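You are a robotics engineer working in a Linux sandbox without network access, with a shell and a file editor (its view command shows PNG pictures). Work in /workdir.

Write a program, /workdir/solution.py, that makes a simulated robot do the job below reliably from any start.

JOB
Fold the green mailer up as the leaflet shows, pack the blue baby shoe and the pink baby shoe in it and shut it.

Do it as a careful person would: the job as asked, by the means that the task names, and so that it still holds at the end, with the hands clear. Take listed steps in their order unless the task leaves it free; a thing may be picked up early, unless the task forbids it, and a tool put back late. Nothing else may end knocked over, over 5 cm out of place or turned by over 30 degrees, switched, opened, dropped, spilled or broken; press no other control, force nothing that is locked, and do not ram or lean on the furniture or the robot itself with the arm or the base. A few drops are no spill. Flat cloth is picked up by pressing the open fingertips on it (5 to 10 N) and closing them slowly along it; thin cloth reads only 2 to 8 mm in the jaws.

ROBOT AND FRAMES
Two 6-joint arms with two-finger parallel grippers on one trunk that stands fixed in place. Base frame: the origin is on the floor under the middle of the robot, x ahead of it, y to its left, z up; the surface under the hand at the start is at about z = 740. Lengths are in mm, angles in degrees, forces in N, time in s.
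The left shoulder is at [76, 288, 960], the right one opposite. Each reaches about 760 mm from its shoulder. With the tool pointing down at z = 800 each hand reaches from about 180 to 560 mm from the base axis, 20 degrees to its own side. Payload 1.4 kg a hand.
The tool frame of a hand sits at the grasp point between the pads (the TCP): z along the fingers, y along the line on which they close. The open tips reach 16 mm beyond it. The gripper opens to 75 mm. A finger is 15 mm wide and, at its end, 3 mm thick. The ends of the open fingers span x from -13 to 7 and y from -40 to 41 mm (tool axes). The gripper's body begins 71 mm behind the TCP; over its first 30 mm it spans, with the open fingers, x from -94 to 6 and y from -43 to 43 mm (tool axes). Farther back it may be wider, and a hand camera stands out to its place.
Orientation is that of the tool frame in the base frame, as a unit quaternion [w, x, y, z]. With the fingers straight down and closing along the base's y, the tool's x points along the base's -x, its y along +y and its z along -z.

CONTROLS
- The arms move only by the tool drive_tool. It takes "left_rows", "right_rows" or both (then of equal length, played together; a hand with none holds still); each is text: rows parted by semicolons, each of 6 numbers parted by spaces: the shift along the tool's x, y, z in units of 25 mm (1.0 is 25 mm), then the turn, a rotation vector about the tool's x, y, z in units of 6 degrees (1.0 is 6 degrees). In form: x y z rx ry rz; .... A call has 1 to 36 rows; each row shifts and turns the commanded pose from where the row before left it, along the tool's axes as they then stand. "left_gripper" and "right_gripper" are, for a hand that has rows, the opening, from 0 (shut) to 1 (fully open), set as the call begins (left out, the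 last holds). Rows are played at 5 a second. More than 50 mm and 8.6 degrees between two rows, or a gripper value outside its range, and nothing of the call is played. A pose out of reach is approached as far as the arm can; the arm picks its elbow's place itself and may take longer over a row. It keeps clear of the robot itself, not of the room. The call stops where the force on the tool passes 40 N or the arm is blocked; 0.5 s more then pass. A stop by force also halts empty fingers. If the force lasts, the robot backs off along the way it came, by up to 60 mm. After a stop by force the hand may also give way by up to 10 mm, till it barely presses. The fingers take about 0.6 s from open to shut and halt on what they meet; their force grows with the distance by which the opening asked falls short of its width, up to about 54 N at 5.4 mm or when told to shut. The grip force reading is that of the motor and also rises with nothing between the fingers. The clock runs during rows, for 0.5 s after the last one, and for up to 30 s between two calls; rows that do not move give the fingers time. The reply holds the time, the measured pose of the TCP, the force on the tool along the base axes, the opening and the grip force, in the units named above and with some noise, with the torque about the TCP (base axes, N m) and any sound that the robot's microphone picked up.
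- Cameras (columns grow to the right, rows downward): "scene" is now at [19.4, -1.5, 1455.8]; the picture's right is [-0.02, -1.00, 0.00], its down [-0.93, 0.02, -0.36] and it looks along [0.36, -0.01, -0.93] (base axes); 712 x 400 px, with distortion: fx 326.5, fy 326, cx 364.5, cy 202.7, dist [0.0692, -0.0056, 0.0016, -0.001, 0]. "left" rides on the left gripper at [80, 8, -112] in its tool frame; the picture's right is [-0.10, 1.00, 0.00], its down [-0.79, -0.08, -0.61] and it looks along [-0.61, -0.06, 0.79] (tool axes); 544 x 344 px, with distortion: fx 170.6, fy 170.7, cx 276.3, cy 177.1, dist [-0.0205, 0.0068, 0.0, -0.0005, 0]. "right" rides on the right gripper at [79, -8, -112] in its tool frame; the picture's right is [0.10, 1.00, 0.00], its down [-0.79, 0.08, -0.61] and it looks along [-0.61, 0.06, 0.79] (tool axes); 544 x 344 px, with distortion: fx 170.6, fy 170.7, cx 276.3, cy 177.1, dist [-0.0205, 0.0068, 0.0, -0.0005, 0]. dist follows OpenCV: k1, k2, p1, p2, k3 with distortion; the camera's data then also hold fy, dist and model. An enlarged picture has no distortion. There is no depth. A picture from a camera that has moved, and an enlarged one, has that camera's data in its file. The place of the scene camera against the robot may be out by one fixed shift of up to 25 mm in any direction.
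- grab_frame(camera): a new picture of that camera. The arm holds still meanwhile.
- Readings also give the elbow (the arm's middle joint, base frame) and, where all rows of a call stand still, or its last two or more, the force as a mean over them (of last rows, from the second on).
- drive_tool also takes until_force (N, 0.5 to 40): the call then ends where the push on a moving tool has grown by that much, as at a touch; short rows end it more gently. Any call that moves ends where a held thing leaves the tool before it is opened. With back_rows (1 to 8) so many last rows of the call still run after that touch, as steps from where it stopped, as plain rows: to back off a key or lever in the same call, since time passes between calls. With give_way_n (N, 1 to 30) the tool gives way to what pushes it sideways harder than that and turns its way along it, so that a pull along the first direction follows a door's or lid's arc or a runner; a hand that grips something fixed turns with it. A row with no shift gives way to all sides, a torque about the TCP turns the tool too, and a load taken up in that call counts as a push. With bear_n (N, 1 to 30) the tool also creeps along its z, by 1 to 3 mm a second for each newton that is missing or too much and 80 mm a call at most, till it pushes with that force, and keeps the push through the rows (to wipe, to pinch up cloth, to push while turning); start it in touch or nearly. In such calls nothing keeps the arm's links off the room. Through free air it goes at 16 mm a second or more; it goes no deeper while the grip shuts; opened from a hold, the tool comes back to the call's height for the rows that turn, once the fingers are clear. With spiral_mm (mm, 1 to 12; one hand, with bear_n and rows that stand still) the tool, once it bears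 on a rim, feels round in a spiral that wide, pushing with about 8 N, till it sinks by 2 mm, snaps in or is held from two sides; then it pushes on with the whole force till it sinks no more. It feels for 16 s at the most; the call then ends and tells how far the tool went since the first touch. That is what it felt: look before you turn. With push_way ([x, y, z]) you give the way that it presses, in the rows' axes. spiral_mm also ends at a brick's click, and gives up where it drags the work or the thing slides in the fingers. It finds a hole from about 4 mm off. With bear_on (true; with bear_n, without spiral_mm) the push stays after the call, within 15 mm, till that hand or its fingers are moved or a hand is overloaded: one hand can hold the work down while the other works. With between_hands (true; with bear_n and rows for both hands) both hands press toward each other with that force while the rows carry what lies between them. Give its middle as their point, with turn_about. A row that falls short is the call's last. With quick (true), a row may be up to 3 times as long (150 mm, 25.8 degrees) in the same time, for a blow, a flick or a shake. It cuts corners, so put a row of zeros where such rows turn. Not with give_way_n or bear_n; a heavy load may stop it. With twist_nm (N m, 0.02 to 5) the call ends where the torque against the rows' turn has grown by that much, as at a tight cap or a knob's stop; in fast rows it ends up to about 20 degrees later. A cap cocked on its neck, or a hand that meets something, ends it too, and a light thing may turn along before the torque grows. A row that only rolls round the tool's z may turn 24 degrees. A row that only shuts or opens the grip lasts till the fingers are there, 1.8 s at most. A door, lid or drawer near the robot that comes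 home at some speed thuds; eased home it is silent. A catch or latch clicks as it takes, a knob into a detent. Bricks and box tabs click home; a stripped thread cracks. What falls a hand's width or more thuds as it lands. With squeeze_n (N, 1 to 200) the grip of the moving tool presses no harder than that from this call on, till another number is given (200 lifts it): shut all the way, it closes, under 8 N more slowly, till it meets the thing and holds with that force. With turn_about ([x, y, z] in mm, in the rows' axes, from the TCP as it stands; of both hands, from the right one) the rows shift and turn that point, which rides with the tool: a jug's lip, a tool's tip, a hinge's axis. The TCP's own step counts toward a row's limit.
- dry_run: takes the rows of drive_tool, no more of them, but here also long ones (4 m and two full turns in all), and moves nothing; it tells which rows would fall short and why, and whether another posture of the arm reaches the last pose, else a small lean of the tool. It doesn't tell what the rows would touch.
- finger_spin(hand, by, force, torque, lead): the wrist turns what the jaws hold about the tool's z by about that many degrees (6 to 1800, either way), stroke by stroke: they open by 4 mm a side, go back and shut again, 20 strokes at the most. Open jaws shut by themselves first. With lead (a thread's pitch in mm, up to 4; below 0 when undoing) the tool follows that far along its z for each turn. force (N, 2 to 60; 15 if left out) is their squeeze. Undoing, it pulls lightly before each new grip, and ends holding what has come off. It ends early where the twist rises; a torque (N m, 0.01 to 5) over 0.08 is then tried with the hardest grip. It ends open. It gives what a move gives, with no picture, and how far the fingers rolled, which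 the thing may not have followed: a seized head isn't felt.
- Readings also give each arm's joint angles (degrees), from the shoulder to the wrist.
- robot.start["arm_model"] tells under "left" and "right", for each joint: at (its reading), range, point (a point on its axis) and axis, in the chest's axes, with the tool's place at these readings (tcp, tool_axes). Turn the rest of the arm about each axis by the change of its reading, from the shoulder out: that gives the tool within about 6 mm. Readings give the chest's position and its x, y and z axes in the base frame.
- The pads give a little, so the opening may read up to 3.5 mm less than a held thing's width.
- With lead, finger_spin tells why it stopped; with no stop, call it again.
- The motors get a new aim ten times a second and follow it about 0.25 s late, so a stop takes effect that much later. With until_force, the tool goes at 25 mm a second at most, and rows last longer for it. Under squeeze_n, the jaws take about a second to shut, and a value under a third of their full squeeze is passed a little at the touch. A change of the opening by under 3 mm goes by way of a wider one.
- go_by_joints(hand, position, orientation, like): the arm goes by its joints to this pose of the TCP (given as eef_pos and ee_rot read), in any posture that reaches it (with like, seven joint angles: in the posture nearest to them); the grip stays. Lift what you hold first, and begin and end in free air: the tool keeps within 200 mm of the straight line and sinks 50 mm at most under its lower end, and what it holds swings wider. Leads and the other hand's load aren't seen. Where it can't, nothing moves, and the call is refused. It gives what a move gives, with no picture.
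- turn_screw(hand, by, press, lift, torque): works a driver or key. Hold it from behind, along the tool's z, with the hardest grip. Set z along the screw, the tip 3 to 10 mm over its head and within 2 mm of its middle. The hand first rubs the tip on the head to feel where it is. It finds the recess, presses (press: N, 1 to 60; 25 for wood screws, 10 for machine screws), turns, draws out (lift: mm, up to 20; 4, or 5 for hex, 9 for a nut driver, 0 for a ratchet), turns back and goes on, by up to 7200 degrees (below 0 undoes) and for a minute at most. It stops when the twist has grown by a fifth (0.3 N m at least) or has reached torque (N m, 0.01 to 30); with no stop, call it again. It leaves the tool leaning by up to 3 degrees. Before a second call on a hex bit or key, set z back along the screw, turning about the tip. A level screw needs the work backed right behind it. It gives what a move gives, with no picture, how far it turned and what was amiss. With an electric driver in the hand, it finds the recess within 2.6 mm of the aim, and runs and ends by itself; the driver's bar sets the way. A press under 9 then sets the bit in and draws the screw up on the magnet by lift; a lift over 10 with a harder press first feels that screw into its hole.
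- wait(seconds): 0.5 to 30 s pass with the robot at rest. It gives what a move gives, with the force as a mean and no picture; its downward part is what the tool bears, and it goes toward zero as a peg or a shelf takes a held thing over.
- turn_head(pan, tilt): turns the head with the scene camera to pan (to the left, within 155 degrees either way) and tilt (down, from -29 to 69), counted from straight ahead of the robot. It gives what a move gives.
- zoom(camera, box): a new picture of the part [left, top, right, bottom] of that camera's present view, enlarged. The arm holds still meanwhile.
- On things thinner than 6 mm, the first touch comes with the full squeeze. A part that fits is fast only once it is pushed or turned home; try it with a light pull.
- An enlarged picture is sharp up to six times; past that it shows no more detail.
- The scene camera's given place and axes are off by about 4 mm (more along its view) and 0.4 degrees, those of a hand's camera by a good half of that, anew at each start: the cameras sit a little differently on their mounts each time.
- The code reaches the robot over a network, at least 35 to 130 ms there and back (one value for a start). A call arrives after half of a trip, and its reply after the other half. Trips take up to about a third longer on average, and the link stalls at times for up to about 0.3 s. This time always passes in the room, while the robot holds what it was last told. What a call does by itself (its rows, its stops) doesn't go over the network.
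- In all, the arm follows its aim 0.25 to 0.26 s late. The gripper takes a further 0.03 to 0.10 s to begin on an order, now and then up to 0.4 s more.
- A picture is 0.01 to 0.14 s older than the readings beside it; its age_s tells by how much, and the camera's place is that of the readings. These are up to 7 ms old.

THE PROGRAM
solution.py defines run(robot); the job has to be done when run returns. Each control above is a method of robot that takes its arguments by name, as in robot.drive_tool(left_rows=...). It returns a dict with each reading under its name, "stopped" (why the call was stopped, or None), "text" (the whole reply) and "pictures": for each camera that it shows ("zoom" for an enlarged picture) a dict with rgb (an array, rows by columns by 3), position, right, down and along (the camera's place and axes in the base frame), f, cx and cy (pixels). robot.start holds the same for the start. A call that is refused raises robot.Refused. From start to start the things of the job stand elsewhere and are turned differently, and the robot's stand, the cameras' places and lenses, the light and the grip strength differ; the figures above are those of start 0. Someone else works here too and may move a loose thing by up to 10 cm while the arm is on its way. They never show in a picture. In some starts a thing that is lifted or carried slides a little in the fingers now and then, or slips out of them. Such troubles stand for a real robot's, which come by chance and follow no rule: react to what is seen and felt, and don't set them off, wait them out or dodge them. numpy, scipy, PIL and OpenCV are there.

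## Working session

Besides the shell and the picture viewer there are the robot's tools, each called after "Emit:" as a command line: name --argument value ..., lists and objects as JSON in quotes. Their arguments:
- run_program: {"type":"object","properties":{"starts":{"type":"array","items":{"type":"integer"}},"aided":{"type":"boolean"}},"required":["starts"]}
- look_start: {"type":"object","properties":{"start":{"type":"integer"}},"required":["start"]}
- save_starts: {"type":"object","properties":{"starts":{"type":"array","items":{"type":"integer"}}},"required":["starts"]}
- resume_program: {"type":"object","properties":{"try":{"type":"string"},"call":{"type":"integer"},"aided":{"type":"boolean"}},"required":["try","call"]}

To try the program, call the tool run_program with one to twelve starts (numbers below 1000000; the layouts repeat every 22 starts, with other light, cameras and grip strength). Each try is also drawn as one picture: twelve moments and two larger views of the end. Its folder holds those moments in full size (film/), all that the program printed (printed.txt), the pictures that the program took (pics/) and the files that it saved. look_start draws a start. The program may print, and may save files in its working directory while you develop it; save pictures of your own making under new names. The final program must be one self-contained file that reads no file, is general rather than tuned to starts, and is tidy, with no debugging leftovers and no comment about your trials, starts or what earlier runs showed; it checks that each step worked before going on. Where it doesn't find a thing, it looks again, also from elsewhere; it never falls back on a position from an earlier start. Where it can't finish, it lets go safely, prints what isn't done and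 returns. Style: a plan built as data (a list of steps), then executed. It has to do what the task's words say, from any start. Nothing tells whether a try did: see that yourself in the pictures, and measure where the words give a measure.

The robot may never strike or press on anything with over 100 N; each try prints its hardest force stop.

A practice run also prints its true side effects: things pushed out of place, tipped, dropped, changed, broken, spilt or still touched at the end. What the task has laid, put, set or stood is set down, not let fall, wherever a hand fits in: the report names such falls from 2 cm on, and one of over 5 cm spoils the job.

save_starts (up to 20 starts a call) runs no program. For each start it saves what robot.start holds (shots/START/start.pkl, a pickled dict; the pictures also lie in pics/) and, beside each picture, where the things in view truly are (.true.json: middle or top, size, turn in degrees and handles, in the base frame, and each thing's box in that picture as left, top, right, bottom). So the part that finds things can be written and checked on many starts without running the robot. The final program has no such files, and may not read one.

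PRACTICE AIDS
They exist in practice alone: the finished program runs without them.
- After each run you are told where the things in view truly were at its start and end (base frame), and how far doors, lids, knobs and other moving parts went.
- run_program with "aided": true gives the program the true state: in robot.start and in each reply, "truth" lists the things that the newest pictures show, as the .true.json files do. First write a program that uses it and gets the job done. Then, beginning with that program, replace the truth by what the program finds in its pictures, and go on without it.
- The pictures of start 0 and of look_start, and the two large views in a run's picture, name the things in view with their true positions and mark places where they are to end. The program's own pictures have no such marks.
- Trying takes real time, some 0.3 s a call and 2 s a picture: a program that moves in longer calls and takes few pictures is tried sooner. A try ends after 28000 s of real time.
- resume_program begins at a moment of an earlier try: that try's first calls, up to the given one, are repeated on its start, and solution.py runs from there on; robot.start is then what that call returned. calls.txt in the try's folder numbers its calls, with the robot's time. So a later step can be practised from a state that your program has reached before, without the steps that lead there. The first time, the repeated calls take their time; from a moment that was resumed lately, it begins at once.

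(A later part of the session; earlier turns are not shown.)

```bash
cd /workdir/dev; cat p6.py | sed -n 1,420p
```

```text
# ---------------------------------------------------------------- the work
# Paths are given as for the right hand; the left hand does them mirrored.

def ray(out, deg):
    return cos(deg) * out + sin(deg) * Z


def leaning(outward, toward_robot):
    """Tool axes of a hand that leans to its own side and toward the robot, its jaws closing along u."""
    return turn(V, outward) @ turn(U, toward_robot) @ tool(0, 180, -90)


def forking(toward_robot):
    """Tool axes of a hand that leans toward the robot, its jaws closing in the plane in which the lid swings."""
    return turn(U, toward_robot) @ turn(V, 21) @ tool(0, 90, 0)


def finger(axes, opening, side):
    """The tip of the open finger that stands on a given side."""
    return SHUT_TIP + (opening / 2 + 1) * np.sign(axes[:, 1] @ side) * V


def astride(angle, opening=FULL_OPENING):
    """The pose in which the inner of the open fingers holds a side's inner part at an angle over its upright wall."""
    axes = leaning(np.interp(angle, (180, 207), (16, 0)), 38)
    pushing = vec(85, 22, 74) + np.interp(angle, (100, 180, 230), (53, 58, 55)) * ray(U, angle)
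    pushing += np.interp(angle, (180, 230), (4, 2)) * ray(U, angle - 90)
    return Way(pushing + opening / 2 * axes[:, 1] * np.sign(axes[0, 1]), axes)


def on_panel(panel, u, v, off, folds):
    """The point that lies `off` before the inner face of a panel at its point u, v."""
    rot, shift = Mailer(0, 0, 0, folds).placements[panel]
    return rot @ vec(u, v, CARD / 2 + off) + shift - TABLE_Z * Z


BESIDE = Way(vec(230, -20, 125), tool(35, 180, -90))
BLANK_VIEWS = [Way(vec(*at), axes) for at, axes in (
    ((120, 0, 150), tool(0, 0, -90)), ((150, -20, 130), tool(35, 180, -90)), ((140, -30, 130), tool(58, 165, -100)),
    ((50, 70, 150), tool(22, 110, -90)), ((90, -10, 140), leaning(10, 33)), ((60, 0, 170), tool(15, 150, -150)),
    ((120, -80, 170), tool(6, -90, -50)), ((120, 0, 150), tool(10, 90, 0)), ((90, -10, 180), forking(40)))]

Pin = namedtuple("Pin", "at axes newtons brace above")
ON_FAR_SIDE = Pin((-110, 0, 0), tool(40, 180, -90), 24, (-2, 0, 0), 60)
ON_LID = Pin((0, 185, 0), tool(38, 125, -80), 24, (-2, 0, 0), 90)
ON_BASE_REAR = Pin((-48, 50, 0), tool(45, 190, -60), 27, (0, -6, 0), 70)
ON_BASE = Pin((50, -20, 0), tool(38, 160, -20), 20, (0, 0, 0), 60)
ON_NEAR_SIDE = Pin((148, 0, 0), tool(32, 180, -90), 26, (0, 0, 0), 60)
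IN_BOX = Pin((14, -12, 0), leaning(15, 22), 18, (0, 0, 0), 115)

Flap = namedtuple("Flap", "edge out length axes top push pace")
INNER_EDGE = Flap(vec(236.8, 0, 0), U, 73, tool(9, 180, -90), 60, 8, 8)
WING_EDGE = Flap(vec(139.5, 203, 0), U, 62.5, turn(V, 7) @ turn(Z, -8) @ tool(26, 90, -90), 55, 8, 8)
FRONT_EDGE = Flap(vec(62, -136, 0), -V, 72.3, tool(7, 90, 0), 70, 15, 15)

# ahead: how many degrees before the ear the swing begins; lead: the way in to that point; each row of swing: the ear's angle,
# how far from its crease and how high it is pushed, the angle that its wall gives way to, and the stance of the tool.
Ear = namedtuple("Ear", "wall out ahead lead swing")
BACK_EAR = Ear("back", V, 33, vec((59, 32, 46), (30, 16, 23)),
               vec((0, 36, 16, 87, 55, 155, -115), (50, 36, 16, 87, 55, 172, -98), (95, 36, 16, 86, 55, 148, -114),
                   (125, 36, 16, 75, 55, 136, -126), (150, 36, 16, 68, 55, 114, -112)))
FRONT_EAR = Ear("front", -V, 5, vec((65, 0, 45), (37, -27, 10), (0, -27, 0)),
                vec((-10, 44, 15, 87, 55, 190, -85), (45, 44, 15, 87, 55, 178, -92), (90, 43, 15, 87, 55, 160, -106),
                    (125, 43, 14, 85, 55, 158, -110), (150, 43, 14, 83, 55, 168, -110)))

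SHOE_GRIP_HEIGHT = 18
# For each shoe's place in the box: the pose of the hand above it and the one in it.
SLOTS = [[Way(vec(0, v, z), turn(V, 8) @ turn(U, toward_robot) @ tool(0, 0, 0)) for v, z, toward_robot in slot]
         for slot in (((5, 110, 13), (22, 38, 12)), ((-23, 110, 5), (-23, 38, -3)))]


class Job:
    """What the robot knows, and the things that it can do."""

    def __init__(self, robot):
        self.robot = robot
        self.hands, self.eyes = Hands(robot), Eyes(robot)
        self.holds = {}  # how each hand holds the mailer, if it does
        self.shoes, self.packed = {}, set()
        self.mailer = self.room = self.route = None
        self.place = Mailer(*HOME, -90)  # where the mailer is folded

    def look(self, doubts=None):
        self.mailer = self.hands.frame = measure(self.eyes.mailer_view(self.mailer), self.mailer, doubts or {})

    # ------------------------------------------------------------ coming and going

    def park(self, *arms):
        aims = {}
        for arm in arms or self.hands.both:
            if arm in self.holds:
                self.withdraw(arm)
            arm.work_with(SHUT_TIP)
            arm.bias = np.zeros(3)
            rest = Way(vec(270, -440 * arm.side, TABLE_Z + 210), tool(0, 0, 180))
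            rise = max(TABLE_Z + 160 - arm.aim.at[2], 0) * (Z + 0.5 * (rest.at - arm.aim.at) * [1, 1, 0] / 250)
            aims[arm] = [arm.aim, Way(arm.aim.at + rise, arm.aim.axes), rest]
        self.hands.follow(aims, pace=40)
        for arm in aims:
            self.hands.renew(arm)

    def let_go(self, arm):
        """Lets go, and returns the point above the walls that the hand can draw out to."""
        hands = self.hands
        self.holds.pop(arm, None)
        if arm.aim.force.any():
            hands.move(arm, hands.aimed(arm) + 2 * Z)
        arm.work_with(SHUT_TIP)
        at = hands.aimed(arm)
        back = Z if arm.squeezing else hands.own(arm, arm.aim.at - arm.aim.axes[:, 2]) - at
        if arm.squeezing:
            hands.grip(arm, min(arm.opening + 22, FULL_OPENING))
        return at + np.clip((115 - at[2]) / max(back[2], 0.1), 0, 150) * back

    def withdraw(self, arm):
        """Takes a hand to wait beside the mailer."""
        hands = self.hands
        out, beside = hands.to_base(arm, self.let_go(arm), arm.aim.axes), hands.to_base(arm, BESIDE, None, self.place)
        if np.linalg.norm(out.at - beside.at) > 15:
            arm.bias = np.zeros(3)
            hands.follow({arm: [arm.aim, out, beside]})
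            hands.renew(arm)

    def take_hold(self, arm, hold):
        if self.holds.get(arm) is not hold:
            self.withdraw(arm)
            self.holds[arm] = hold
            hold[0](self, arm, *hold[1:])
            self.look()

    def clear_hands(self):
        """Sets down what a hand carries, lets go of the mailer and parks both arms."""
        for arm in sorted(self.hands.both, key=self.holds.__contains__):
            with suppress(Failed):
                if arm.load and arm.opening > 20:
                    at = self.hands.aimed(arm)
                    self.hands.move(arm, vec(*at[:2], 115), vec(max(at[0], 200), at[1], 115))
                    self.set_down(arm, TABLE_Z)
            arm.load = None
            with suppress(Failed):
                self.hands.travel(arm, self.let_go(arm))
            with suppress(Failed):
                self.park(arm)

    def recover(self, doubts):
        self.clear_hands()
        with suppress(Failed):
            if doubts or self.mailer and any(self.mailer.folds.values()):
                self.look(doubts)
            else:
                self.mailer = self.eyes.find_blank()

    def pin(self, arm, pin):
        """Pins the card to the table with the shut fingertips, braced against a push that is to come."""
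        at = vec(*pin.at)
        self.hands.travel(arm, Way(at + pin.above * Z, pin.axes), at + 16 * Z, opening=0)
        self.hands.press({arm: at + CARD * Z}, pin.newtons, vec(*pin.brace))

    def clamp(self, arm):
        """Takes the finished side wall between the fingers."""
        hands, at = self.hands, vec(84.6, -12, 47)
        hands.travel(arm, Way(vec(170, -10, 115), leaning(0, 45)), at + 50 * Z, opening=34)
        hands.settle(arm, within=1.5, tries=2)
        hands.move(arm, at, pace=15, rest=1)
        hands.settle(arm, within=1.5, tries=2)
        hands.grip(arm, 0, 7, newtons=15)
        hands.move(arm, Way(at, None, -8 * Z), rest=1)

    def back_up(self, arm):
        """Lays the shut fingers behind the back wall, so that the box cannot slide away from the robot."""
        def behind(gap, u=-12):
            return on_panel("back", u, 88, -8.3 - gap, self.mailer.folds)

        steep, flat = (turn(Z, 3) @ turn(U, self.mailer.folds["back"] - 90) @ tool(lean, 180, -90) for lean in (45, 62))
        self.hands.travel(arm, vec(180, 50, 115), Way(behind(28, 110) + 30 * Z, steep), Way(behind(15), flat), opening=0)
        self.hands.settle(arm, within=1.5, tries=2)
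        self.hands.move(arm, behind(0), pace=5, rest=1)

    # ------------------------------------------------------------ getting ready

    def survey(self, _):
        self.robot.turn_head(pan=0, tilt=60)
        self.park()
        self.mailer = self.eyes.find_blank()

    def calibrate(self, arm):
        """Learns where the hand truly is from how its camera sees the blank."""
        blank, self.hands.frame = self.mailer, Mailer(*HOME, -90)
        sightings, errors = [], arm.errors
        for view in BLANK_VIEWS:
            self.hands.travel(arm, view, opening=FULL_OPENING, pace=40, rest=2)
            shot = self.eyes.hand_shot(arm)
            edges = blank_edges(from_hand(arm, shot, arm.angles, errors), blank)
            if len(edges.at) > 100:
                more = sightings + [Sighting(shot, arm.angles, edges)]
                better, misfits = arm_errors(arm, more, blank)
                if max(misfits) < 3.5:
                    sightings, errors = more, better
        self.park(arm)
        self.mailer = self.eyes.find_blank()
        if len(sightings) < 5 or np.linalg.norm(self.mailer.origin - blank.origin) > 4:
            raise Failed(f"the {arm.name} camera's pictures of the blank do not agree")
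        arm.allow_for(errors)

    def plan_room(self, _):
        """Chooses a place for the mailer, near enough for the left hand to get at the wing, and a route there."""
        picture, self.hands.frame = self.eyes.overview(), Mailer(*HOME, -90)
        self.shoes = self.eyes.find_shoes(picture)
        for colour in {"blue", "pink"} - set(self.shoes):
            self.seek_shoe(colour)
        self.room = Room(picture, self.mailer, self.shoes.values())
        home = HOME + np.mean([arm.offset(vec(320, -100 * arm.side, TABLE_Z))[:2] for arm in self.hands.both], 0)
        wing = self.hands.to_base(self.hands.left, Way(WING_EDGE.edge + vec(-55, 15, 62), WING_EDGE.axes), None)
        while home[0] > 355 and self.hands.left.margin(wing.at + vec(*home - HOME, 0), wing.axes) < 15:
            home[0] -= 4
        self.place = self.room.work_place(home)
        self.route = self.room.route(self.mailer, self.place, self.shoes.values())

    def clear_way(self, _):
        """Sets aside each shoe that is in the way or too far off to be taken straight from above."""
        needed = self.room.needed(self.route)
        for colour, shoe in list(self.shoes.items()):
            arm = self.nearer_arm(shoe)
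            if needed[self.room.cells(shoe_axis(shoe))].min() < 28 or self.grasp(arm, shoe, leans=(0,)) is None:
                self.set_aside(arm, self.pick_up(arm, colour))

    def slide_blank(self, _):
        """Slides the blank along its route, stroke by stroke, under the fingertips of both hands."""
        for goal, within in zip(self.route[1:], (25, 25, 9)):
            for _ in range(10):
                way = goal - pose_of(self.mailer)
                way[2] = wrap(way[2])
                if np.linalg.norm(way * (1.2, 0.6, 3.5)) < within:
                    break
                way /= np.ceil(np.abs(way / (130, 130, 36)).max())
                creep = 0.1 + 9 / np.linalg.norm(way * (1, 1, 3.5))
                self.stroke(pose_of(self.mailer) + way * (1 + creep))
            else:
                raise Failed("the blank does not follow the fingers")
        self.hands.frame = self.mailer

    def stroke(self, goal):
        hands, start = self.hands, pose_of(self.mailer)
        blanks = [blank_at(pose) for pose in np.linspace(start, goal, 3 + int(abs(goal - start)[2] / 12))]
        grid = np.mgrid[-230:231:10, -130:321:10, 0:1].reshape(3, -1).T
        grid = grid[(panel_at(grid) >= 0) & (cdist(grid, RIMS.at[RIMS.crease < 0]).min(1) > 32)]
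        tracks = np.array([blank.origin + grid @ blank.axes.T + CARD * Z for blank in blanks])
        hands.frame, paths = Mailer(*HOME, -90), {}
        for arm in hands.both:
            reach = np.linalg.norm((tracks - arm.true_chain.points[0])[..., :2], axis=2)
            awkward = np.max([reach - 420, 200 - reach, max(290, self.room.front + 25) - tracks[..., 0]], (0, 1)).clip(0)
            best = ((arm.side * tracks[..., 1]).max(0) + 5 * awkward).argmin()
            paths[arm] = [hands.own(arm, at) for at in tracks[:, best]]
        hands.move_together({arm: [Way(path[0] + vec(20, 0, 100), turn(U, 4) @ tool(4, 180, -90)), path[0] + 14 * Z]
                             for arm, path in paths.items()}, dict.fromkeys(paths, 0))
        hands.press({arm: path[0] for arm, path in paths.items()}, 10)
        hands.move_together({arm: [Way(vec(*at[:2], hands.aimed(arm)[2]), None, arm.aim.force * Z + 5 * unit(at - before))
                                   for at, before in zip(path, [2 * path[0] - path[1]] + path)]
                             for arm, path in paths.items()}, pace=11)
        hands.move_together({arm: [path[-1] + 5 * Z, path[-1] + vec(20, 0, 100), BESIDE] for arm, path in paths.items()})
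        self.mailer = blanks[-1]
        self.look()

    def centre(self, _):
        """Brings the mailer back if it has been pushed off its place, with a hand at each side."""
        hands, place = self.hands, self.place
        for _ in range(3):
            mailer = self.mailer
            way = vec(place.x - mailer.x, place.y - mailer.y, wrap(place.yaw - mailer.yaw))
            sides = {arm: (mailer.folds[f"{arm.name} outer"], mailer.folds[f"{arm.name} top"]) for arm in hands.both}
            if np.linalg.norm(way * (1, 0.6, 3.5)) < 22 or any(outer > 15 and top < 70 for outer, top in sides.values()):
                return
            for arm, (outer, _) in sides.items():
                self.take_hold(arm, CLAMP if outer > 15 else (Job.pin, ON_NEAR_SIDE._replace(newtons=10)))
            mailer, swing, aims = self.mailer, turn(Z, way[2]), {}
            for arm in hands.both:
                at = place.origin + swing @ (arm.aim.at - mailer.origin)
                force = np.zeros(3) if arm.squeezing else arm.aim.force + 6 * unit(at - arm.aim.at)
                aims[arm] = [arm.aim, arm.aim._replace(force=force), Way(at, swing @ arm.aim.axes, force)]
            hands.follow(aims, pace=8, rest=1)
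            self.mailer = hands.frame = mailer.changed(way)
            for arm in hands.both:
                self.withdraw(arm)
            self.look()

    # ------------------------------------------------------------ folding the box

    def pry(self, arm, flap):
        """Works a fingertip under the edge of a flat flap and lifts it so far that its crease keeps it ajar."""
        hands, (edge, out, length, axes, top, push, pace) = self.hands, flap
        arm.work_with(finger(axes, 60, out))
        hands.travel(arm, Way(edge + 30 * out + 90 * Z, axes), edge + 12 * out + 30 * Z, opening=60)
        edge = edge + hands.touch(arm, edge + 9 * out) * Z
        hands.move(arm, edge + 9 * out + 2 * Z, edge + 6 * out + Z, pace=3)
        down = 0
        for gap, inward, bearing in (5, 0, 5), (-2, 4, 5), (-2, 5, 4), (-2, 3 + push / 2, 14), *[(-2, push, 15)] * 2:
            down += 0.8 * (bearing - arm.force[2])
            hands.move(arm, Way(edge + gap * out, None, -inward * out - down * Z), pace=3, rest=1)
        crease = edge - length * out
        pushes = (0, 10, 20, 45), (push, max(push, 10), max(push, 10), 10)
        hands.move(arm, *[Way(crease + (length - 2) * ray(out, a), None, -np.interp(a, *pushes) * ray(out, a))
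                          for a in steps(0, top, 0.6 * pace)], pace=pace)
        hands.move(arm, crease + (length + 3) * ray(out, top), crease + (length + 25) * ray(out, top))

    def lift_back(self, arm):
        """Slips one finger under the wing and swings the lid and the back wall up."""
        def swing(angle):
            return Way(vec(114 - min(0.3 * angle, 6), 63.7, 0) + 146 * ray(V, angle), turn(-axes[:, 2], angle / 2) @ axes)

        hands, axes = self.hands, tool(62, 152, -118)
        arm.work_with(finger(axes, FULL_OPENING, -Z))
        hands.travel(arm, Way(vec(170, 150, 120), axes), opening=FULL_OPENING)
        hands.move(arm, vec(155, 210, 25), pace=15, rest=2)
        floor = hands.touch(arm, vec(152, 210, 2)) + 1
        hands.move(arm, vec(152, 210, floor), vec(114, 210, floor), pace=8, rest=1)
        hands.move(arm, *map(swing, steps(2, 95, 6)), pace=15, rest=1)
        hands.move(arm, *map(swing, steps(95, 45, 6)), swing(45).at - 70 * axes[:, 2], pace=15)

    def bend(self, arm, swing, first, top, last, pace):
        """Bends a crease far past square and dwells there, since card springs back by two fifths."""
        self.hands.move(arm, *map(swing, steps(first, top, 7)), pace=pace, rest=1)
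        self.hands.wait(10)
        self.hands.move(arm, *map(swing, steps(top, last, 7)), pace=pace)

    def fold_back(self, arm):
        def swing(angle):
            def ramp(angles, values):
                return np.interp(angle, angles, values)
            at = vec(ramp((80, 110), (100, 55)), 63.7, 0) + ramp((110, 140), (146, 73)) * ray(V, angle) + 7 * ray(V, angle - 90)
            return Way(at, tool(ramp((85, 130), (68, 35)), ramp((60, 90), (160, 178)), ramp((60, 90), (-110, -92))))

        first = min(self.mailer.folds["back"], 80) - 12
        self.hands.travel(arm, vec(200, 0, 150), Way(swing(first).at + 70 * U, swing(first).axes), opening=0)
        self.bend(arm, swing, first, 160, 80, pace=15)
        self.hands.move(arm, Way(swing(80).at + 65 * U, tool(55, 160, -110)))

    def fold_front(self, arm):
        def swing(angle):
            low = max(0, 1 - angle / 60)
            at = vec(30, -63.7, 1.3 - 11 * low) + (58 + 12 * low) * ray(-V, angle) + 4 * ray(-V, angle - 90)
            return Way(at, tool(np.interp(angle, (30, 120), (16, 3)), 90, 0), 3 * ray(-V, angle + 90) - 2 * low * ray(-V, angle))

        first = min(self.mailer.folds["front"], 75)
        start = swing(first)
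        self.hands.travel(arm, vec(180, 0, 160), Way(vec(130, -125, 120), tool(8, 90, 0)), start.at + vec(0, -15, 45),
                          start.at - 15 * V, opening=0)
        self.bend(arm, swing, first, 160, 75, pace=12)
        self.hands.move(arm, swing(75).at + 50 * Z, vec(160, -100, 130))

    def turn_ear(self, arm, ear):
        """Swings an ear far into the box, pushing low down, where the wall that bears it gives least."""
        def swing(angle, push=2.5):
            radius, height, wall, *stance = (np.interp(angle, ear.swing[:, 0], values) for values in ear.swing.T[1:])
            along, behind = (cos(a) * U + sin(a) * ray(ear.out, wall + 90) for a in (angle, angle - 90))
            return Way(84.2 * U + 63.7 * ear.out + height * ray(ear.out, wall) + radius * along + 5 * behind, tool(*stance),
                       -push * np.clip(angle / 30, 0, 1) * behind)

        hands, first = self.hands, min(self.mailer.folds[f"{arm.name} {ear.wall} ear"], 0) - ear.ahead
        start = swing(first)
        hands.travel(arm, *[Way(start.at + off, start.axes) for off in ear.lead], opening=0, pace=20)
        hands.move(arm, *map(swing, steps(first, 154, 10)), pace=10, rest=1)
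        hands.wait(10)
        hands.move(arm, *[swing(angle, 0) for angle in steps(145, 55, 12)], vec(185, 0, 70) + 40 * ear.out, pace=10)

    def right_back(self, arm):
        def swing(angle):
            return vec(98, 63.7, 1.3) + 146 * ray(V, angle) + 14 * ray(V, angle - 90)

        first = min(self.mailer.folds["back"] - 10, 70)
        self.hands.travel(arm, vec(200, 0, 150), Way(swing(first) + 75 * U, tool(68, 160, -110)), opening=0)
        self.hands.move(arm, *map(swing, steps(first, 95, 6)), pace=15, rest=2)
        self.hands.move(arm, swing(80), swing(80) + 80 * U, vec(200, 0, 150), pace=20)

    def right_front(self, arm):
        def swing(angle):
            return vec(30, -63.7, 1.3) + 58 * ray(-V, angle) + 6 * ray(-V, angle - 90)

        first = min(self.mailer.folds["front"] - 10, 70)
        self.hands.travel(arm, vec(180, 0, 160), Way(vec(130, -130, 130), tool(10, 90, 0)), swing(first) + vec(0, -15, 50),
                          swing(first) - 15 * V, opening=0)
        self.hands.move(arm, *map(swing, steps(first, 95, 6)), pace=8, rest=2)
        self.hands.move(arm, swing(70), swing(70) + 60 * Z, vec(180, -60, 130), pace=20)

    def lay_wing(self, arm):
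        """Pushes the wing back in line with the lid, out of the way of the side that is to rise."""
        def swing(angle):
            return on_panel("right wing", 122, 200, 6, {**self.mailer.folds, "right wing": angle})

        first = self.mailer.folds[f"{arm.name} wing"] + 25
        self.hands.travel(arm, Way(vec(170, -20, 140), leaning(25, 38)), vec(swing(first)[0], -5, 140), swing(first), opening=0)
        self.hands.move(arm, *map(swing, steps(first, -10, 10)), Way(swing(-25), None, 3 * V), pace=10, rest=15)
        self.hands.move(arm, swing(20), vec(170, 0, 140))

    def raise_side(self, arm):
        """Raises a side and swings its inner part over the ears, opening the jaws around it."""
        def rise(angle):
            at = vec(87.6, 22, 0) + np.interp(angle, (4, 24), (143, 128)) * ray(U, angle)
            return Way(at, leaning(25 - angle / 9, 38), -2 * max(0, 1 - angle / 60) * ray(U, angle))

        hands = self.hands
        hands.travel(arm, Way(vec(260, 22, 90), leaning(25, 38)), vec(255, 22, 25), opening=0)
        floor = hands.touch(arm, vec(252, 22, 0)) + 3
        hands.move(arm, vec(252, 22, floor), vec(232, 22, floor), *map(rise, steps(5, 85, 6)), astride(100, 0), pace=12, rest=1)
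        for angle, opening in ((120, 36), (145, 75)):
            hands.move(arm, astride(angle, opening), opening=opening, pace=8)
        hands.move(arm, *map(astride, steps(150, 180, 10)), pace=8, rest=1)

    def gather_side(self, arm):
        """Takes a side that has sprung half open between the jaws again."""
        over = astride(180)
        self.hands.travel(arm, Way(over.at + vec(70, 0, 55), over.axes), opening=FULL_OPENING)
        self.hands.move(arm, *[over.at + vec(u, 0, z) for u, z in ((52, 25), (45, 0), (20, 0), (0, 0))], pace=8, rest=1)

    def roll_side(self, arm):
        """Rolls the inner part of a side down between the jaws and presses it home."""
        hands, helper, folds = self.hands, self.hands.other(arm), self.mailer.folds
        (self.gather_side if folds[f"{arm.name} top"] + folds[f"{arm.name} inner"] > 75 else self.raise_side)(arm)
        if self.holds[helper][0] is Job.pin:
```

```bash
cd /workdir/dev; cat p6.py | sed -n 420,640p
```

```text
        if self.holds[helper][0] is Job.pin:
            self.withdraw(helper)
            self.holds[helper] = NEAR_SIDE
            self.pin(helper, ON_NEAR_SIDE)
        hands.move(arm, *map(astride, steps(180, 205, 10)), pace=8, rest=1)
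        for angle, opening in ((207, 60), (222, 45), (240, 38)):
            hands.grip(arm, opening, 3)
            hands.move(arm, astride(angle, opening), pace=4, rest=1)
        if not any(self.seat(arm, squeeze) for squeeze in (5, 7, 9)):
            hands.grip(arm, FULL_OPENING)
            hands.move(arm, *map(astride, (205, 180)), astride(180).at + vec(45, 0, 50), pace=10)
            raise Failed(f"the {arm.name} inner wall does not click home")
        parts = "outer", "top", "inner", "front ear", "back ear"
        self.mailer = self.mailer.changed(folds={f"{arm.name} {part}": 90 for part in parts})

    def seat(self, arm, squeeze):
        """Pinches the double wall and presses on its ridge with the gripper's body; tells whether the tabs clicked."""
        hands = self.hands
        hands.grip(arm, 0, 6)
        hands.grip(arm, 0, 4, squeeze)
        if not 6 < arm.opening < 11:
            return False
        across, height, hands.heard = hands.where(arm)[0], 22, ""
        while "click" not in hands.heard and np.linalg.norm(arm.force) < 35 and height > -12:
            height -= 4 if arm.force[2] < 12 else 2
            hands.move(arm, vec(across, 23, height), pace=4, rest=1)
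        hands.move(arm, vec(across, 23, 16), pace=4)
        return "click" in hands.heard

    # ------------------------------------------------------------ the shoes

    def nearer_arm(self, shoe):
        return self.hands.left if shoe.at[1] > self.mailer.y else self.hands.right

    def seek_shoe(self, colour):
        """Looks for a shoe with the scene camera, then with each hand's camera over its half of the table."""
        self.park()
        shoe = self.eyes.find_shoes(self.eyes.overview()).get(colour)
        for arm, y in product(self.hands.both, (400, 250)):
            if shoe is None:
                self.hands.follow({arm: [arm.aim, Way(vec(330, -y * arm.side, TABLE_Z + 230), tool(0, 0, 180))]}, rest=2)
                shoe = self.shoe_under(arm, colour)
                self.park(arm)
        if shoe is None:
            raise Failed(f"the {colour} shoe is not in view")
        self.shoes[colour] = shoe

    def shoe_under(self, arm, colour, *guesses):
        picture = self.eyes.hand_view(arm)
        found = (fit_shoe(picture, spot) for spot in (*guesses, *shoe_spots(picture)))
        return next((shoe for shoe in found if shoe and shoe.colour == colour), None)

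    def grasp(self, arm, shoe, leans=(0, 10, 18, 26)):
        """The tool axes for a grip across a shoe, as upright as the arm's reach allows."""
        outward = unit((shoe.at - arm.true_chain.points[0]) * [1, 1, 0])
        for lean in leans:
            options = [turn(np.cross(outward, Z), lean) @ grip_axes(-Z, way * turn(Z, shoe.heading) @ U) for way in (1, -1)]
            margins = [min(arm.margin(shoe.at + 12 * outward + height * Z, axes) for height in (10, 110)) for axes in options]
            if max(margins) > 5:
                return options[np.argmax(margins)]
        return None

    def pick_up(self, arm, colour):
        hands, shoe = self.hands, self.shoes[colour]
        self.park(arm)
        for _ in range(4):
            axes = self.grasp(arm, shoe)
            if axes is None:
                raise Failed(f"the {colour} shoe is out of reach")
            hands.follow({arm: [arm.aim, Way(shoe.at + 110 * Z, axes)]}, {arm: FULL_OPENING}, rest=2)
            guess, shoe = shoe, self.shoe_under(arm, colour, shoe.at)
            if shoe is None:
                self.seek_shoe(colour)
                raise Failed(f"the {colour} shoe was not where it had been")
            self.shoes[colour] = shoe
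            if np.linalg.norm(shoe.at - guess.at) < 12 and abs(sin(shoe.heading - guess.heading)) < 0.12:
                break
        for height, pace in ((70, 20), (SHOE_GRIP_HEIGHT, 8)):
            hands.follow({arm: [arm.aim, Way(shoe.at + height * Z, axes)]}, pace=pace, rest=1)
            if arm.force[2] > 12:
                raise Failed(f"the fingers came down on the {colour} shoe")
            hands.settle(arm, within=1.5, tries=2)
        hands.grip(arm, 0, 8, newtons=20)
        if arm.opening < 20:
            raise Failed(f"the fingers shut beside the {colour} shoe")
        arm.load = colour
        hands.follow({arm: [arm.aim, arm.aim._replace(at=arm.aim.at + 15 * Z)]}, pace=8)
        return shoe

    def set_down(self, arm, floor):
        """Lowers the shoe until the floor bears it, and opens the jaws a little."""
        hands = self.hands
        for height in (8, 4, 1, -2, -5, -8):
            hands.follow({arm: [arm.aim, Way(vec(*arm.aim.at[:2], floor + SHOE_GRIP_HEIGHT + height), arm.aim.axes)]},
                         pace=6, rest=1)
            if arm.force[2] > 4:
                break
        arm.load = None
        hands.grip(arm, min(arm.opening + 9, FULL_OPENING))
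        hands.follow({arm: [arm.aim, Way(arm.aim.at - 95 * arm.aim.axes[:, 2], arm.aim.axes)]}, pace=12)

    def set_aside(self, arm, shoe):
        others = [other for other in self.shoes.values() if other is not shoe]
        spot = self.room.free_spot(self.room.needed(self.route), shoe, others, arm.true_chain.points[0])
        swings = [wrap(heading - shoe.heading) for heading in (0, 180)]
        at = vec(*spot[:2], arm.aim.at[2])
        swing = max(swings, key=lambda swing: min(arm.margin(at, turn(Z, swing) @ arm.aim.axes), 20) - abs(swing) / 10)
        self.hands.follow({arm: [arm.aim, Way(at, turn(Z, swing) @ arm.aim.axes)]}, pace=15)
        self.set_down(arm, TABLE_Z)
        self.shoes[shoe.colour] = shoe._replace(at=spot, heading=shoe.heading + swing)
        self.park(arm)

    def bring_beside(self, arm, others):
        """Carries a shoe round the wing to beside the box and turns it there; it goes over any shoe on the way."""
        hands, at = self.hands, self.hands.aimed(arm)
        path = np.array([at, vec(max(at[0], 270), min(at[1], 120), 0), vec(270, -10, 0)])
        lane = along_outline(path[:, :2])
        path[:, 2] = at[2] + 55 * any(cdist(lane, [hands.own(arm, shoe.at)[:2]]).min() < 125 for shoe in others)
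        hands.travel(arm, path[0], Way(path[1], tool(0, 0, -70)), Way(path[2], tool(0, 0, 0)), pace=15)

    def pack(self, _, colour):
        hands, (above, slot) = self.hands, SLOTS[len(self.packed)]
        self.seek_shoe(colour)
        arm = self.nearer_arm(self.shoes[colour])
        shoe = self.pick_up(arm, colour)
        if arm.aim.axes[:, 2] @ Z > -0.999:
            self.set_aside(arm, shoe)
            raise FellShort("it lay too far off to be taken straight from above")
        self.bring_beside(arm, [shoe for other, shoe in self.shoes.items() if other not in (colour, *self.packed)])
        hands.renew(arm)
        self.look()
        hands.move(arm, *[Way(vec(u, -25, above.at[2]), above.axes) for u in (240, 100)], above, pace=15, rest=1)
        hands.settle(arm, within=1.5, tries=2)
        hands.move(arm, slot, pace=8, rest=1)
        self.set_down(arm, TABLE_Z + CARD)
        hands.move(arm, Way(vec(100, -25, 120), above.axes), vec(220, -20, 130))
        self.look()
        picture = self.eyes.mailer_view(self.mailer)
        along = self.mailer.origin + (slot.at + np.outer(np.arange(-30, 31, 5), U)) @ self.mailer.axes.T
        if is_shoe(picture.sample(picture.tint, picture.project(along))).mean() < 0.4:
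            raise Failed(f"the {colour} shoe does not show in the box")
        self.packed.add(colour)

    # ------------------------------------------------------------ the lid

    def fold_wing(self, arm):
        def swing(angle, push=3.5):
            def point(off):
                return on_panel("right wing", 113, 174, off, {**self.mailer.folds, "right wing": angle})
            at = point(-5 - 8 * np.clip(1 - angle / 50, 0, 1))
            return Way(at, tool(65, 165, -15), push * np.clip(angle / 15, 0, 1) * (point(1) - point(0)))

        hands, first = self.hands, min(self.mailer.folds[f"{arm.name} wing"], 0) - 15
        start = swing(first)
        hands.travel(arm, Way(vec(195, 30, 125), tool(55, 165, -35)), Way(start.at + vec(55, 8, 15), start.axes), start, opening=0)
        hands.move(arm, *map(swing, steps(first, 160, 10)), pace=10, rest=1)
        hands.wait(10)
        hands.move(arm, *[swing(angle, 0) for angle in steps(160, 75, 10)], pace=8)
        hands.move(arm, vec(150, 10, 125))

    def fold_tuck(self, arm):
        """Takes the tuck between the fingers and rolls it forward; it has to stay springy to hold the lid."""
        def roll(angle, lean, depth=12):
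            at = on_panel("tuck", 15, 259 + depth, 0, {**self.mailer.folds, "tuck": angle})
            return Way(at, forking(lean), 1.5 * min(1, angle / 30) * V)

        hands, start = self.hands, roll(0, 25, 30)
        hands.travel(arm, Way(vec(150, -20, 230), start.axes), start.at - 65 * start.axes[:, 2], opening=60)
        hands.settle(arm, within=2, tries=2)
        hands.move(arm, start, pace=12)
        hands.move(arm, roll(10, 30, 14), opening=26, pace=8)
        hands.grip(arm, 14)
        hands.move(arm, *[roll(angle, angle + 10) for angle in steps(20, 76, 8)], roll(91, 86), pace=8, rest=1)
        hands.grip(arm, 5)
        hands.wait(10)
        hands.grip(arm, FULL_OPENING)
        away = roll(60, 65, 25)
        hands.move(arm, Way(away.at, away.axes), away.at + 70 * ray(-V, 35), vec(150, -50, 250))
        self.withdraw(hands.other(arm))

    def shut_lid(self, arm):
        """Forks the corner of lid and tuck, swings it down, steers the tuck behind the front wall and presses the lid."""
        def point(panel, v, off, lid, tuck=0):
            back = self.mailer.folds["back"]
            return on_panel(panel, 0, v, off, {"back": back, "lid": lid + 90 - back, "tuck": tuck})

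        def toward_hinge(lid):
            return 3 * (point("lid", 0, 0, lid) - point("lid", 1, 0, lid))

        def on_tuck(lid, tuck, lean, off=-2, push=1):
            return Way(point("tuck", 301, off, lid, tuck), forking(lean), push * toward_hinge(lid))

        def on_corner(lid, tuck):
            lean = lid + tuck / 2 - 90
            return Way(point("lid", 259, 0, lid) + 30 * ray(V, lean - 90), forking(lean), toward_hinge(lid))

        def move(path, backing, pace=5):
            hands.move_together({arm: path, helper: [Way(hands.aimed(helper), None, -backing * V)]}, pace=pace, rest=1)

        hands, helper, folds = self.hands, self.hands.other(arm), self.mailer.folds
        lid, tuck = folds["back"] + folds["lid"] - 90, folds["tuck"]
        arm.work_with(finger(forking(30), 48, -V))
        hands.travel(arm, Way(vec(120, -40, 270), forking(35)), on_tuck(lid, tuck, 35, -25, 0), opening=48)
        hands.settle(arm, within=2, tries=2)
        move([on_tuck(lid, tuck, 35, push=0), on_tuck(lid + 3, tuck + 15, 35), on_tuck(lid + 8, 90, 35)], 0)
        move([on_tuck(20, 93, 27), on_tuck(32, 95, 19), on_tuck(45, 100, 9)], 2)
        arm.work_with(SHUT_TIP)
        move([on_corner(45, 104)], 2)
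        hands.grip(arm, 43, 4)
        for lid, tuck in ((53, 116), (60, 116), (66, 112)):
            move([on_corner(lid, tuck)], 3)
        hands.grip(arm, 60, 4)
        arm.work_with(finger(forking(30), 60, V))
        for lid, lean in ((72, 14), (82, -2), (93, -12)):
            move([Way(point("lid", 217, -3, lid), forking(lean), -4 * Z)], 1, pace=4)
        hands.wait(10)
        hands.move(helper, hands.aimed(helper) + 20 * V)
        hands.move(arm, hands.aimed(arm) + 10 * Z, hands.aimed(arm) + 60 * Z, pace=10)
        self.mailer = self.mailer.changed(folds={"tuck": 90})
```

```bash
cd /workdir/dev; sed -n 60,200p p5.py
```

```text
    def hand_shot(self, arm):
        return Picture(self.robot.zoom(camera=arm.name, box=[40, 0, 504, 293])["pictures"]["zoom"])

    def hand_view(self, arm):
        return from_hand(arm, self.hand_shot(arm), arm.angles, arm.errors)

    def mailer_view(self, mailer):
        return self.close_up(mailer.place(RIMS.panel, RIMS.at), 70)

    def find_blank(self):
        """Finds the flat blank anywhere on the table, and sets the camera's height by the blank's size."""
        def scenes(values):
            return [(picture.seen_from(picture.eye + values[3] * Z, picture.axes), rough.changed(values[:3]))]

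        rough = TopView(self.overview()).find(Mailer(450, 0, 0), range(-180, 180, 6), 400)
        picture = self.mailer_view(rough)
        values = fit(scenes, vec(20, 20, 6, 20), (25, 12, 6, 3))
        [(placed, blank)] = scenes(values)
        outline = blank.outline(placed.eye)
        if len(placed.find_edges(blank, outline, 3).at) < 0.45 * len(outline.at):
            raise Failed("the flat mailer is not in view")
        self.lift += values[3]
        return blank

    def find_shoes(self, picture):
        """The shoes on the table by colour: sought in a wide picture, then each looked at closely."""
        found = {}
        for spot in shoe_spots(picture):
            shoe = len(found) < 2 and fit_shoe(self.close_up(spot[None], 120), spot)
            if shoe:
                found.setdefault(shoe.colour, shoe)
        return found


# ---------------------------------------------------------------- room on the table

MIDDLE = 65 * V  # the point of the blank that it takes least room to turn about
HOME = vec(398, 10)  # where both arms reach the mailer best
# Outlines in the mailer frame: where the hands come down to a shoe's height, and where they go at all.
LOW_ZONE = vec((235, -205), (305, -150), (335, -45), (305, 40), (285, 150), (90, 335), (-90, 335), (-280, 285),
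               (-280, 100), (-335, -45), (-305, -150), (-235, -205))
HIGH_ZONE = vec((400, -100), (380, 100), (260, 135), (140, 230), (72, 320))


def along_outline(corners, pitch=12):
    return np.vstack([np.linspace(a, b, int(np.linalg.norm(b - a) / pitch) + 2) for a, b in zip(corners, corners[1:])])


def pose_of(mailer):
    return vec(*(mailer.origin + mailer.axes @ MIDDLE)[:2], mailer.yaw)


def blank_at(pose):
    return Mailer(*(pose[:2] - (turn(Z, pose[2]) @ MIDDLE)[:2]), pose[2])


def shoe_axis(shoe):
    return shoe.at + np.outer([-33, 0, 33], turn(Z, shoe.heading) @ U)


class Room:
    """The table's edges and the things on it that have to stay where they are."""

    def __init__(self, picture, blank, shoes):
        top = TopView(picture)
        own = np.zeros(picture.rgb.shape[:2], np.float32)
        for shoe in shoes:
            pixels, out = shoe_outline(picture, *shoe.at[:2], shoe.heading)
            cv2.fillPoly(own, [(pixels + 16 * out).astype(np.int32)], 1)
        on_blank = ndimage.binary_dilation(panel_at((top.POINTS - blank.origin) @ blank.axes) >= 0, iterations=4)
        self.front = top.XS[(top.table[:, np.abs(top.YS + 50) < 380].mean(1) > 0.2).argmax()] - top.CELL / 2
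        self.left = top.YS[top.table[(top.XS > self.front) & (top.XS < 650)].mean(0) > 0.3].max()
        taken = ~top.table & ~on_blank & (picture.sample(own, picture.project(top.POINTS)) == 0)
        taken &= (top.XS[:, None] > self.front + 16) & (top.YS < self.left - 16)
        self.gaps = self.gaps_to(ndimage.binary_opening(taken, iterations=2))

    @staticmethod
    def gaps_to(taken):
        return (ndimage.distance_transform_edt(~taken) - ndimage.distance_transform_edt(taken)) * TopView.CELL

    @staticmethod
    def cells(points):
        cells = np.round((points[..., :2] - TopView.POINTS[0, 0, :2]) / TopView.CELL).astype(int)
        return tuple(np.moveaxis(np.clip(cells, 0, np.subtract(TopView.POINTS.shape[:2], 1)), -1, 0))

    def gap(self, points):
        return self.gaps[self.cells(points)].min()

    def work_place(self, home):
        """The place nearest to home that has room for the hands, and the front flap's edge off the table's."""
        def cost(place):
            gap = self.gap(place.origin[:2] + along_outline(HIGH_ZONE) @ place.axes[:2, :2].T)
            flush = max(0, 15 - abs(place.x - 136 - self.front - 4))
            return np.hypot(place.x - home[0], (place.y - home[1]) / 2) + 4 * max(0, 20 - gap) + 8 * flush

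        places = [Mailer(home[0] + dx, home[1] + dy, -90) for dx in range(-12, 17, 4) for dy in range(0, 71, 10)]
        return min(places, key=cost)

    @staticmethod
    def swept(route):
        """The points of the blank's rim, pose by pose along a route."""
        rim = RIMS.at[RIMS.crease < 0][::3] - MIDDLE
        poses = np.vstack([np.linspace(a, b, int(np.abs((b - a) / (20, 20, 5)).max()) + 2) for a, b in zip(route, route[1:])])
        return np.array([rim[:, :2] @ turn(Z, pose[2])[:2, :2].T + pose[:2] for pose in poses])

    def route(self, blank, goal, shoes):
        """Poses that take the blank to a spot, turn it there and take it on to its goal, touching nothing."""
        def cost(route):
            points = self.swept(route)
            crossed = sum(cdist(points.reshape(-1, 2), shoe_axis(shoe)[:, :2]).min() < 40 for shoe in shoes)
            tight = (np.maximum(45 - self.gaps[self.cells(points)].min(1), 0) ** 2).sum()
            length = np.linalg.norm(np.diff(route, axis=0)[:, :2], axis=1).sum()
            return length + 120 * crossed + tight / 5 + 3 * max(0, self.front + 110 - route[1, 0])

        first, last = pose_of(blank), pose_of(goal)
        first[2] = last[2] - wrap(last[2] - first[2])
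        spots = [first[:2], last[:2]] + [(x, y) for x in range(360, 500, 20) for y in range(-80, 160, 20)]
        return min((np.array([first, (*spot, first[2]), (*spot, last[2]), last]) for spot in spots), key=cost)

    def needed(self, route):
        """For each cell, how far it is from the room that the blank's route and the folding hands need."""
        goal, taken = blank_at(route[-1]), np.zeros(self.gaps.shape, np.uint8)
        cv2.fillPoly(taken, [np.column_stack(self.cells(goal.origin[:2] + LOW_ZONE @ goal.axes[:2, :2].T)[::-1])], 1)
        taken[self.cells(self.swept(route))] = 1
        return self.gaps_to(ndimage.binary_fill_holes(ndimage.binary_closing(taken, iterations=4)))

    def free_spot(self, needed, shoe, others, foot):
        """The nearest spot where a shoe, pointing ahead or back, is out of the way and in easy reach of an arm's foot."""
        spots = TopView.POINTS[::2, ::2].reshape(-1, 3)
        ends = spots[:, None] + np.outer([-33, 0, 33], U)
        room = np.min([needed[self.cells(ends)].min(1) - 30, self.gaps[self.cells(ends)].min(1) - 65,
                       spots[:, 0] - self.front - 65, self.left - spots[:, 1] - 35,
                       120 - np.abs(np.linalg.norm((spots - foot)[:, :2], axis=1) - 300),
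                       *(np.linalg.norm(spots - other.at, axis=1) - 130 for other in others)], 0)
        best = np.argmin(np.linalg.norm(spots - shoe.at, axis=1) + 8 * np.maximum(12 - room, 0))
        if room[best] < -10:
            raise Failed(f"there is no room to put the {shoe.colour} shoe aside")
        return spots[best]
```

```bash
cd /workdir/dev; sed -n 95,200p p3.py
```

```text
    def card_covered(self, mailer, names):
        """How many pixels of the card's colour the base and the named panels cover."""
        mask = np.zeros(self.card.shape, np.uint8)
        for name in ("base", *names):
            rot, shift = mailer.placements[name]
            cv2.fillPoly(mask, [(self.project(PANELS[name].outline @ rot.T + shift) * 8).astype(np.int32)], 1, shift=4)
        return 4 * np.count_nonzero(mask & self.card)


def is_card(tint):
    return (np.abs(tint[..., 0] - CARD_TINT[0]) < 0.24) & (np.abs(tint[..., 1] - CARD_TINT[1]) < 0.2)


def is_table(tint):
    return (np.abs(tint[..., 0]) < 0.11) & (np.abs(tint[..., 1]) < 0.14)


def fit(scenes, spreads, reaches, names=PANELS, start=0):
    """The values, each within about its spread, for which the mailers lie best on the edges in their pictures.

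    scenes(values) gives pairs of a picture and a mailer.
    """
    def misses(scaled):
        found = np.concatenate([picture.misses(mailer, seen)
                                for (picture, mailer), seen in zip(scenes(scaled * spreads), edges)]) / tolerance
        return np.r_[0.6 * np.sign(found) * np.sqrt(np.log1p(found ** 2)), scaled]

    scaled = start / spreads
    for reach in reaches:
        tolerance = max(reach / 4, 1.5)
        edges = [picture.find_edges(mailer, mailer.outline(picture.eye, names), reach)
                 for picture, mailer in scenes(scaled * spreads)]
        scaled = least_squares(misses, scaled, method="lm", ftol=2e-3, max_nfev=8 * len(scaled) + 8).x
    return scaled * spreads


class TopView:
    """The table as a picture shows it, laid out on a grid of the base frame."""
    CELL = 4.0
    XS, YS = np.arange(40, 1000, CELL), np.arange(-800, 800, CELL)
    POINTS = np.stack(np.meshgrid(XS, YS, [TABLE_Z], indexing="ij"), -1)[:, :, 0]

    def __init__(self, picture):
        pixels = picture.project(self.POINTS)
        self.eye = picture.eye
        self.seen = picture.shows(pixels)
        self.tint = picture.sample(picture.tint, pixels)
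        self.card, self.table = is_card(self.tint) & self.seen, is_table(self.tint) & self.seen

    @classmethod
    def stamp(cls, mailer, eye=vec(0, 0, 1e6), half=125):
        """What the mailer hides of the table from an eye, as a mask around the cell of its origin."""
        mask = np.zeros((2 * half + 1,) * 2, np.uint8)
        for name, (rot, shift) in mailer.placements.items():
            rays = PANELS[name].outline @ rot.T + shift - eye
            corners = (eye + rays * (TABLE_Z - eye[2]) / rays[:, 2:] - mailer.origin)[:, 1::-1] / cls.CELL + half
            cv2.fillPoly(mask, [np.round(corners * 16).astype(np.int32)], 1, shift=4)
        return mask

    @staticmethod
    def overlap(field, stamp):
        return cv2.filter2D(field.astype(np.float32), -1, stamp.astype(np.float32), borderType=cv2.BORDER_CONSTANT)

    def find(self, mailer, turns, within):
        """The mailer, shifted and turned so that it covers most card and least table."""
        field, best = self.card * 1.0 - self.table, (-np.inf,)
        far = np.linalg.norm(self.POINTS - mailer.origin, axis=-1) > within
        for swing in turns:
            scores = self.overlap(field, self.stamp(mailer.changed((0, 0, swing)), self.eye))
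            scores[far] = -np.inf
            i, j = np.unravel_index(scores.argmax(), scores.shape)
            best = max(best, (scores[i, j], self.XS[i] - mailer.x, self.YS[j] - mailer.y, swing))
        return mailer.changed(best[1:])


def measure(picture, mailer, doubts):
    """The mailer as the picture shows it. doubts gives the least and the greatest angle of creases that may have moved."""
    def scan(mailer, name):
        length = np.ptp(np.vstack([PANELS[part].outline for part in carried_by(name)]) @ PANELS[name].out)
        options = [mailer.changed(folds={name: angle}) for angle in steps(*doubts[name], 190 / length)]
        if name == "lid" and "back" in doubts:
            options += [option.changed(folds={"back": mailer.folds["back"] - 0.72 * (option.folds[name] - mailer.folds[name])})
                        for option in options]
        if name == "lid" and "tuck" in doubts:
            options += [option.changed(folds={"tuck": 50}) for option in options]
        if name.endswith("outer"):
            rest = name.replace("outer", "top"), name.replace("outer", "inner")
            options += [option.changed(folds=zip(rest, (43, 65) if option.folds[name] > 35 else (0, 18))) for option in options]
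        return max([mailer] + options, key=lambda option: picture.agreement(option) + (option is mailer))

    def settle(mailer, reaches, names):
        def moved(values):
            return mailer.changed(values[:3], {name: mailer.folds[name] + more for name, more in zip(loose, values[3:])})
        loose = [name for name in names if name in doubts or name == "back"]
        return moved(fit(lambda values: [(picture, moved(values))], vec(20, 20, 6, *[1.5] * len(loose)), reaches, names))

    sure = set(PANELS) - {part for name in doubts for part in carried_by(name)}
    starts = mailer, TopView(picture).find(mailer, range(-12, 13, 4), 120)
    mailer = max([settle(start, (20, 10, 5), sure) for start in starts], key=picture.agreement)
    for _ in range(2):
        for name in doubts:
            mailer = scan(mailer, name)
        mailer = settle(mailer, (5, 3), PANELS)
    return mailer
```

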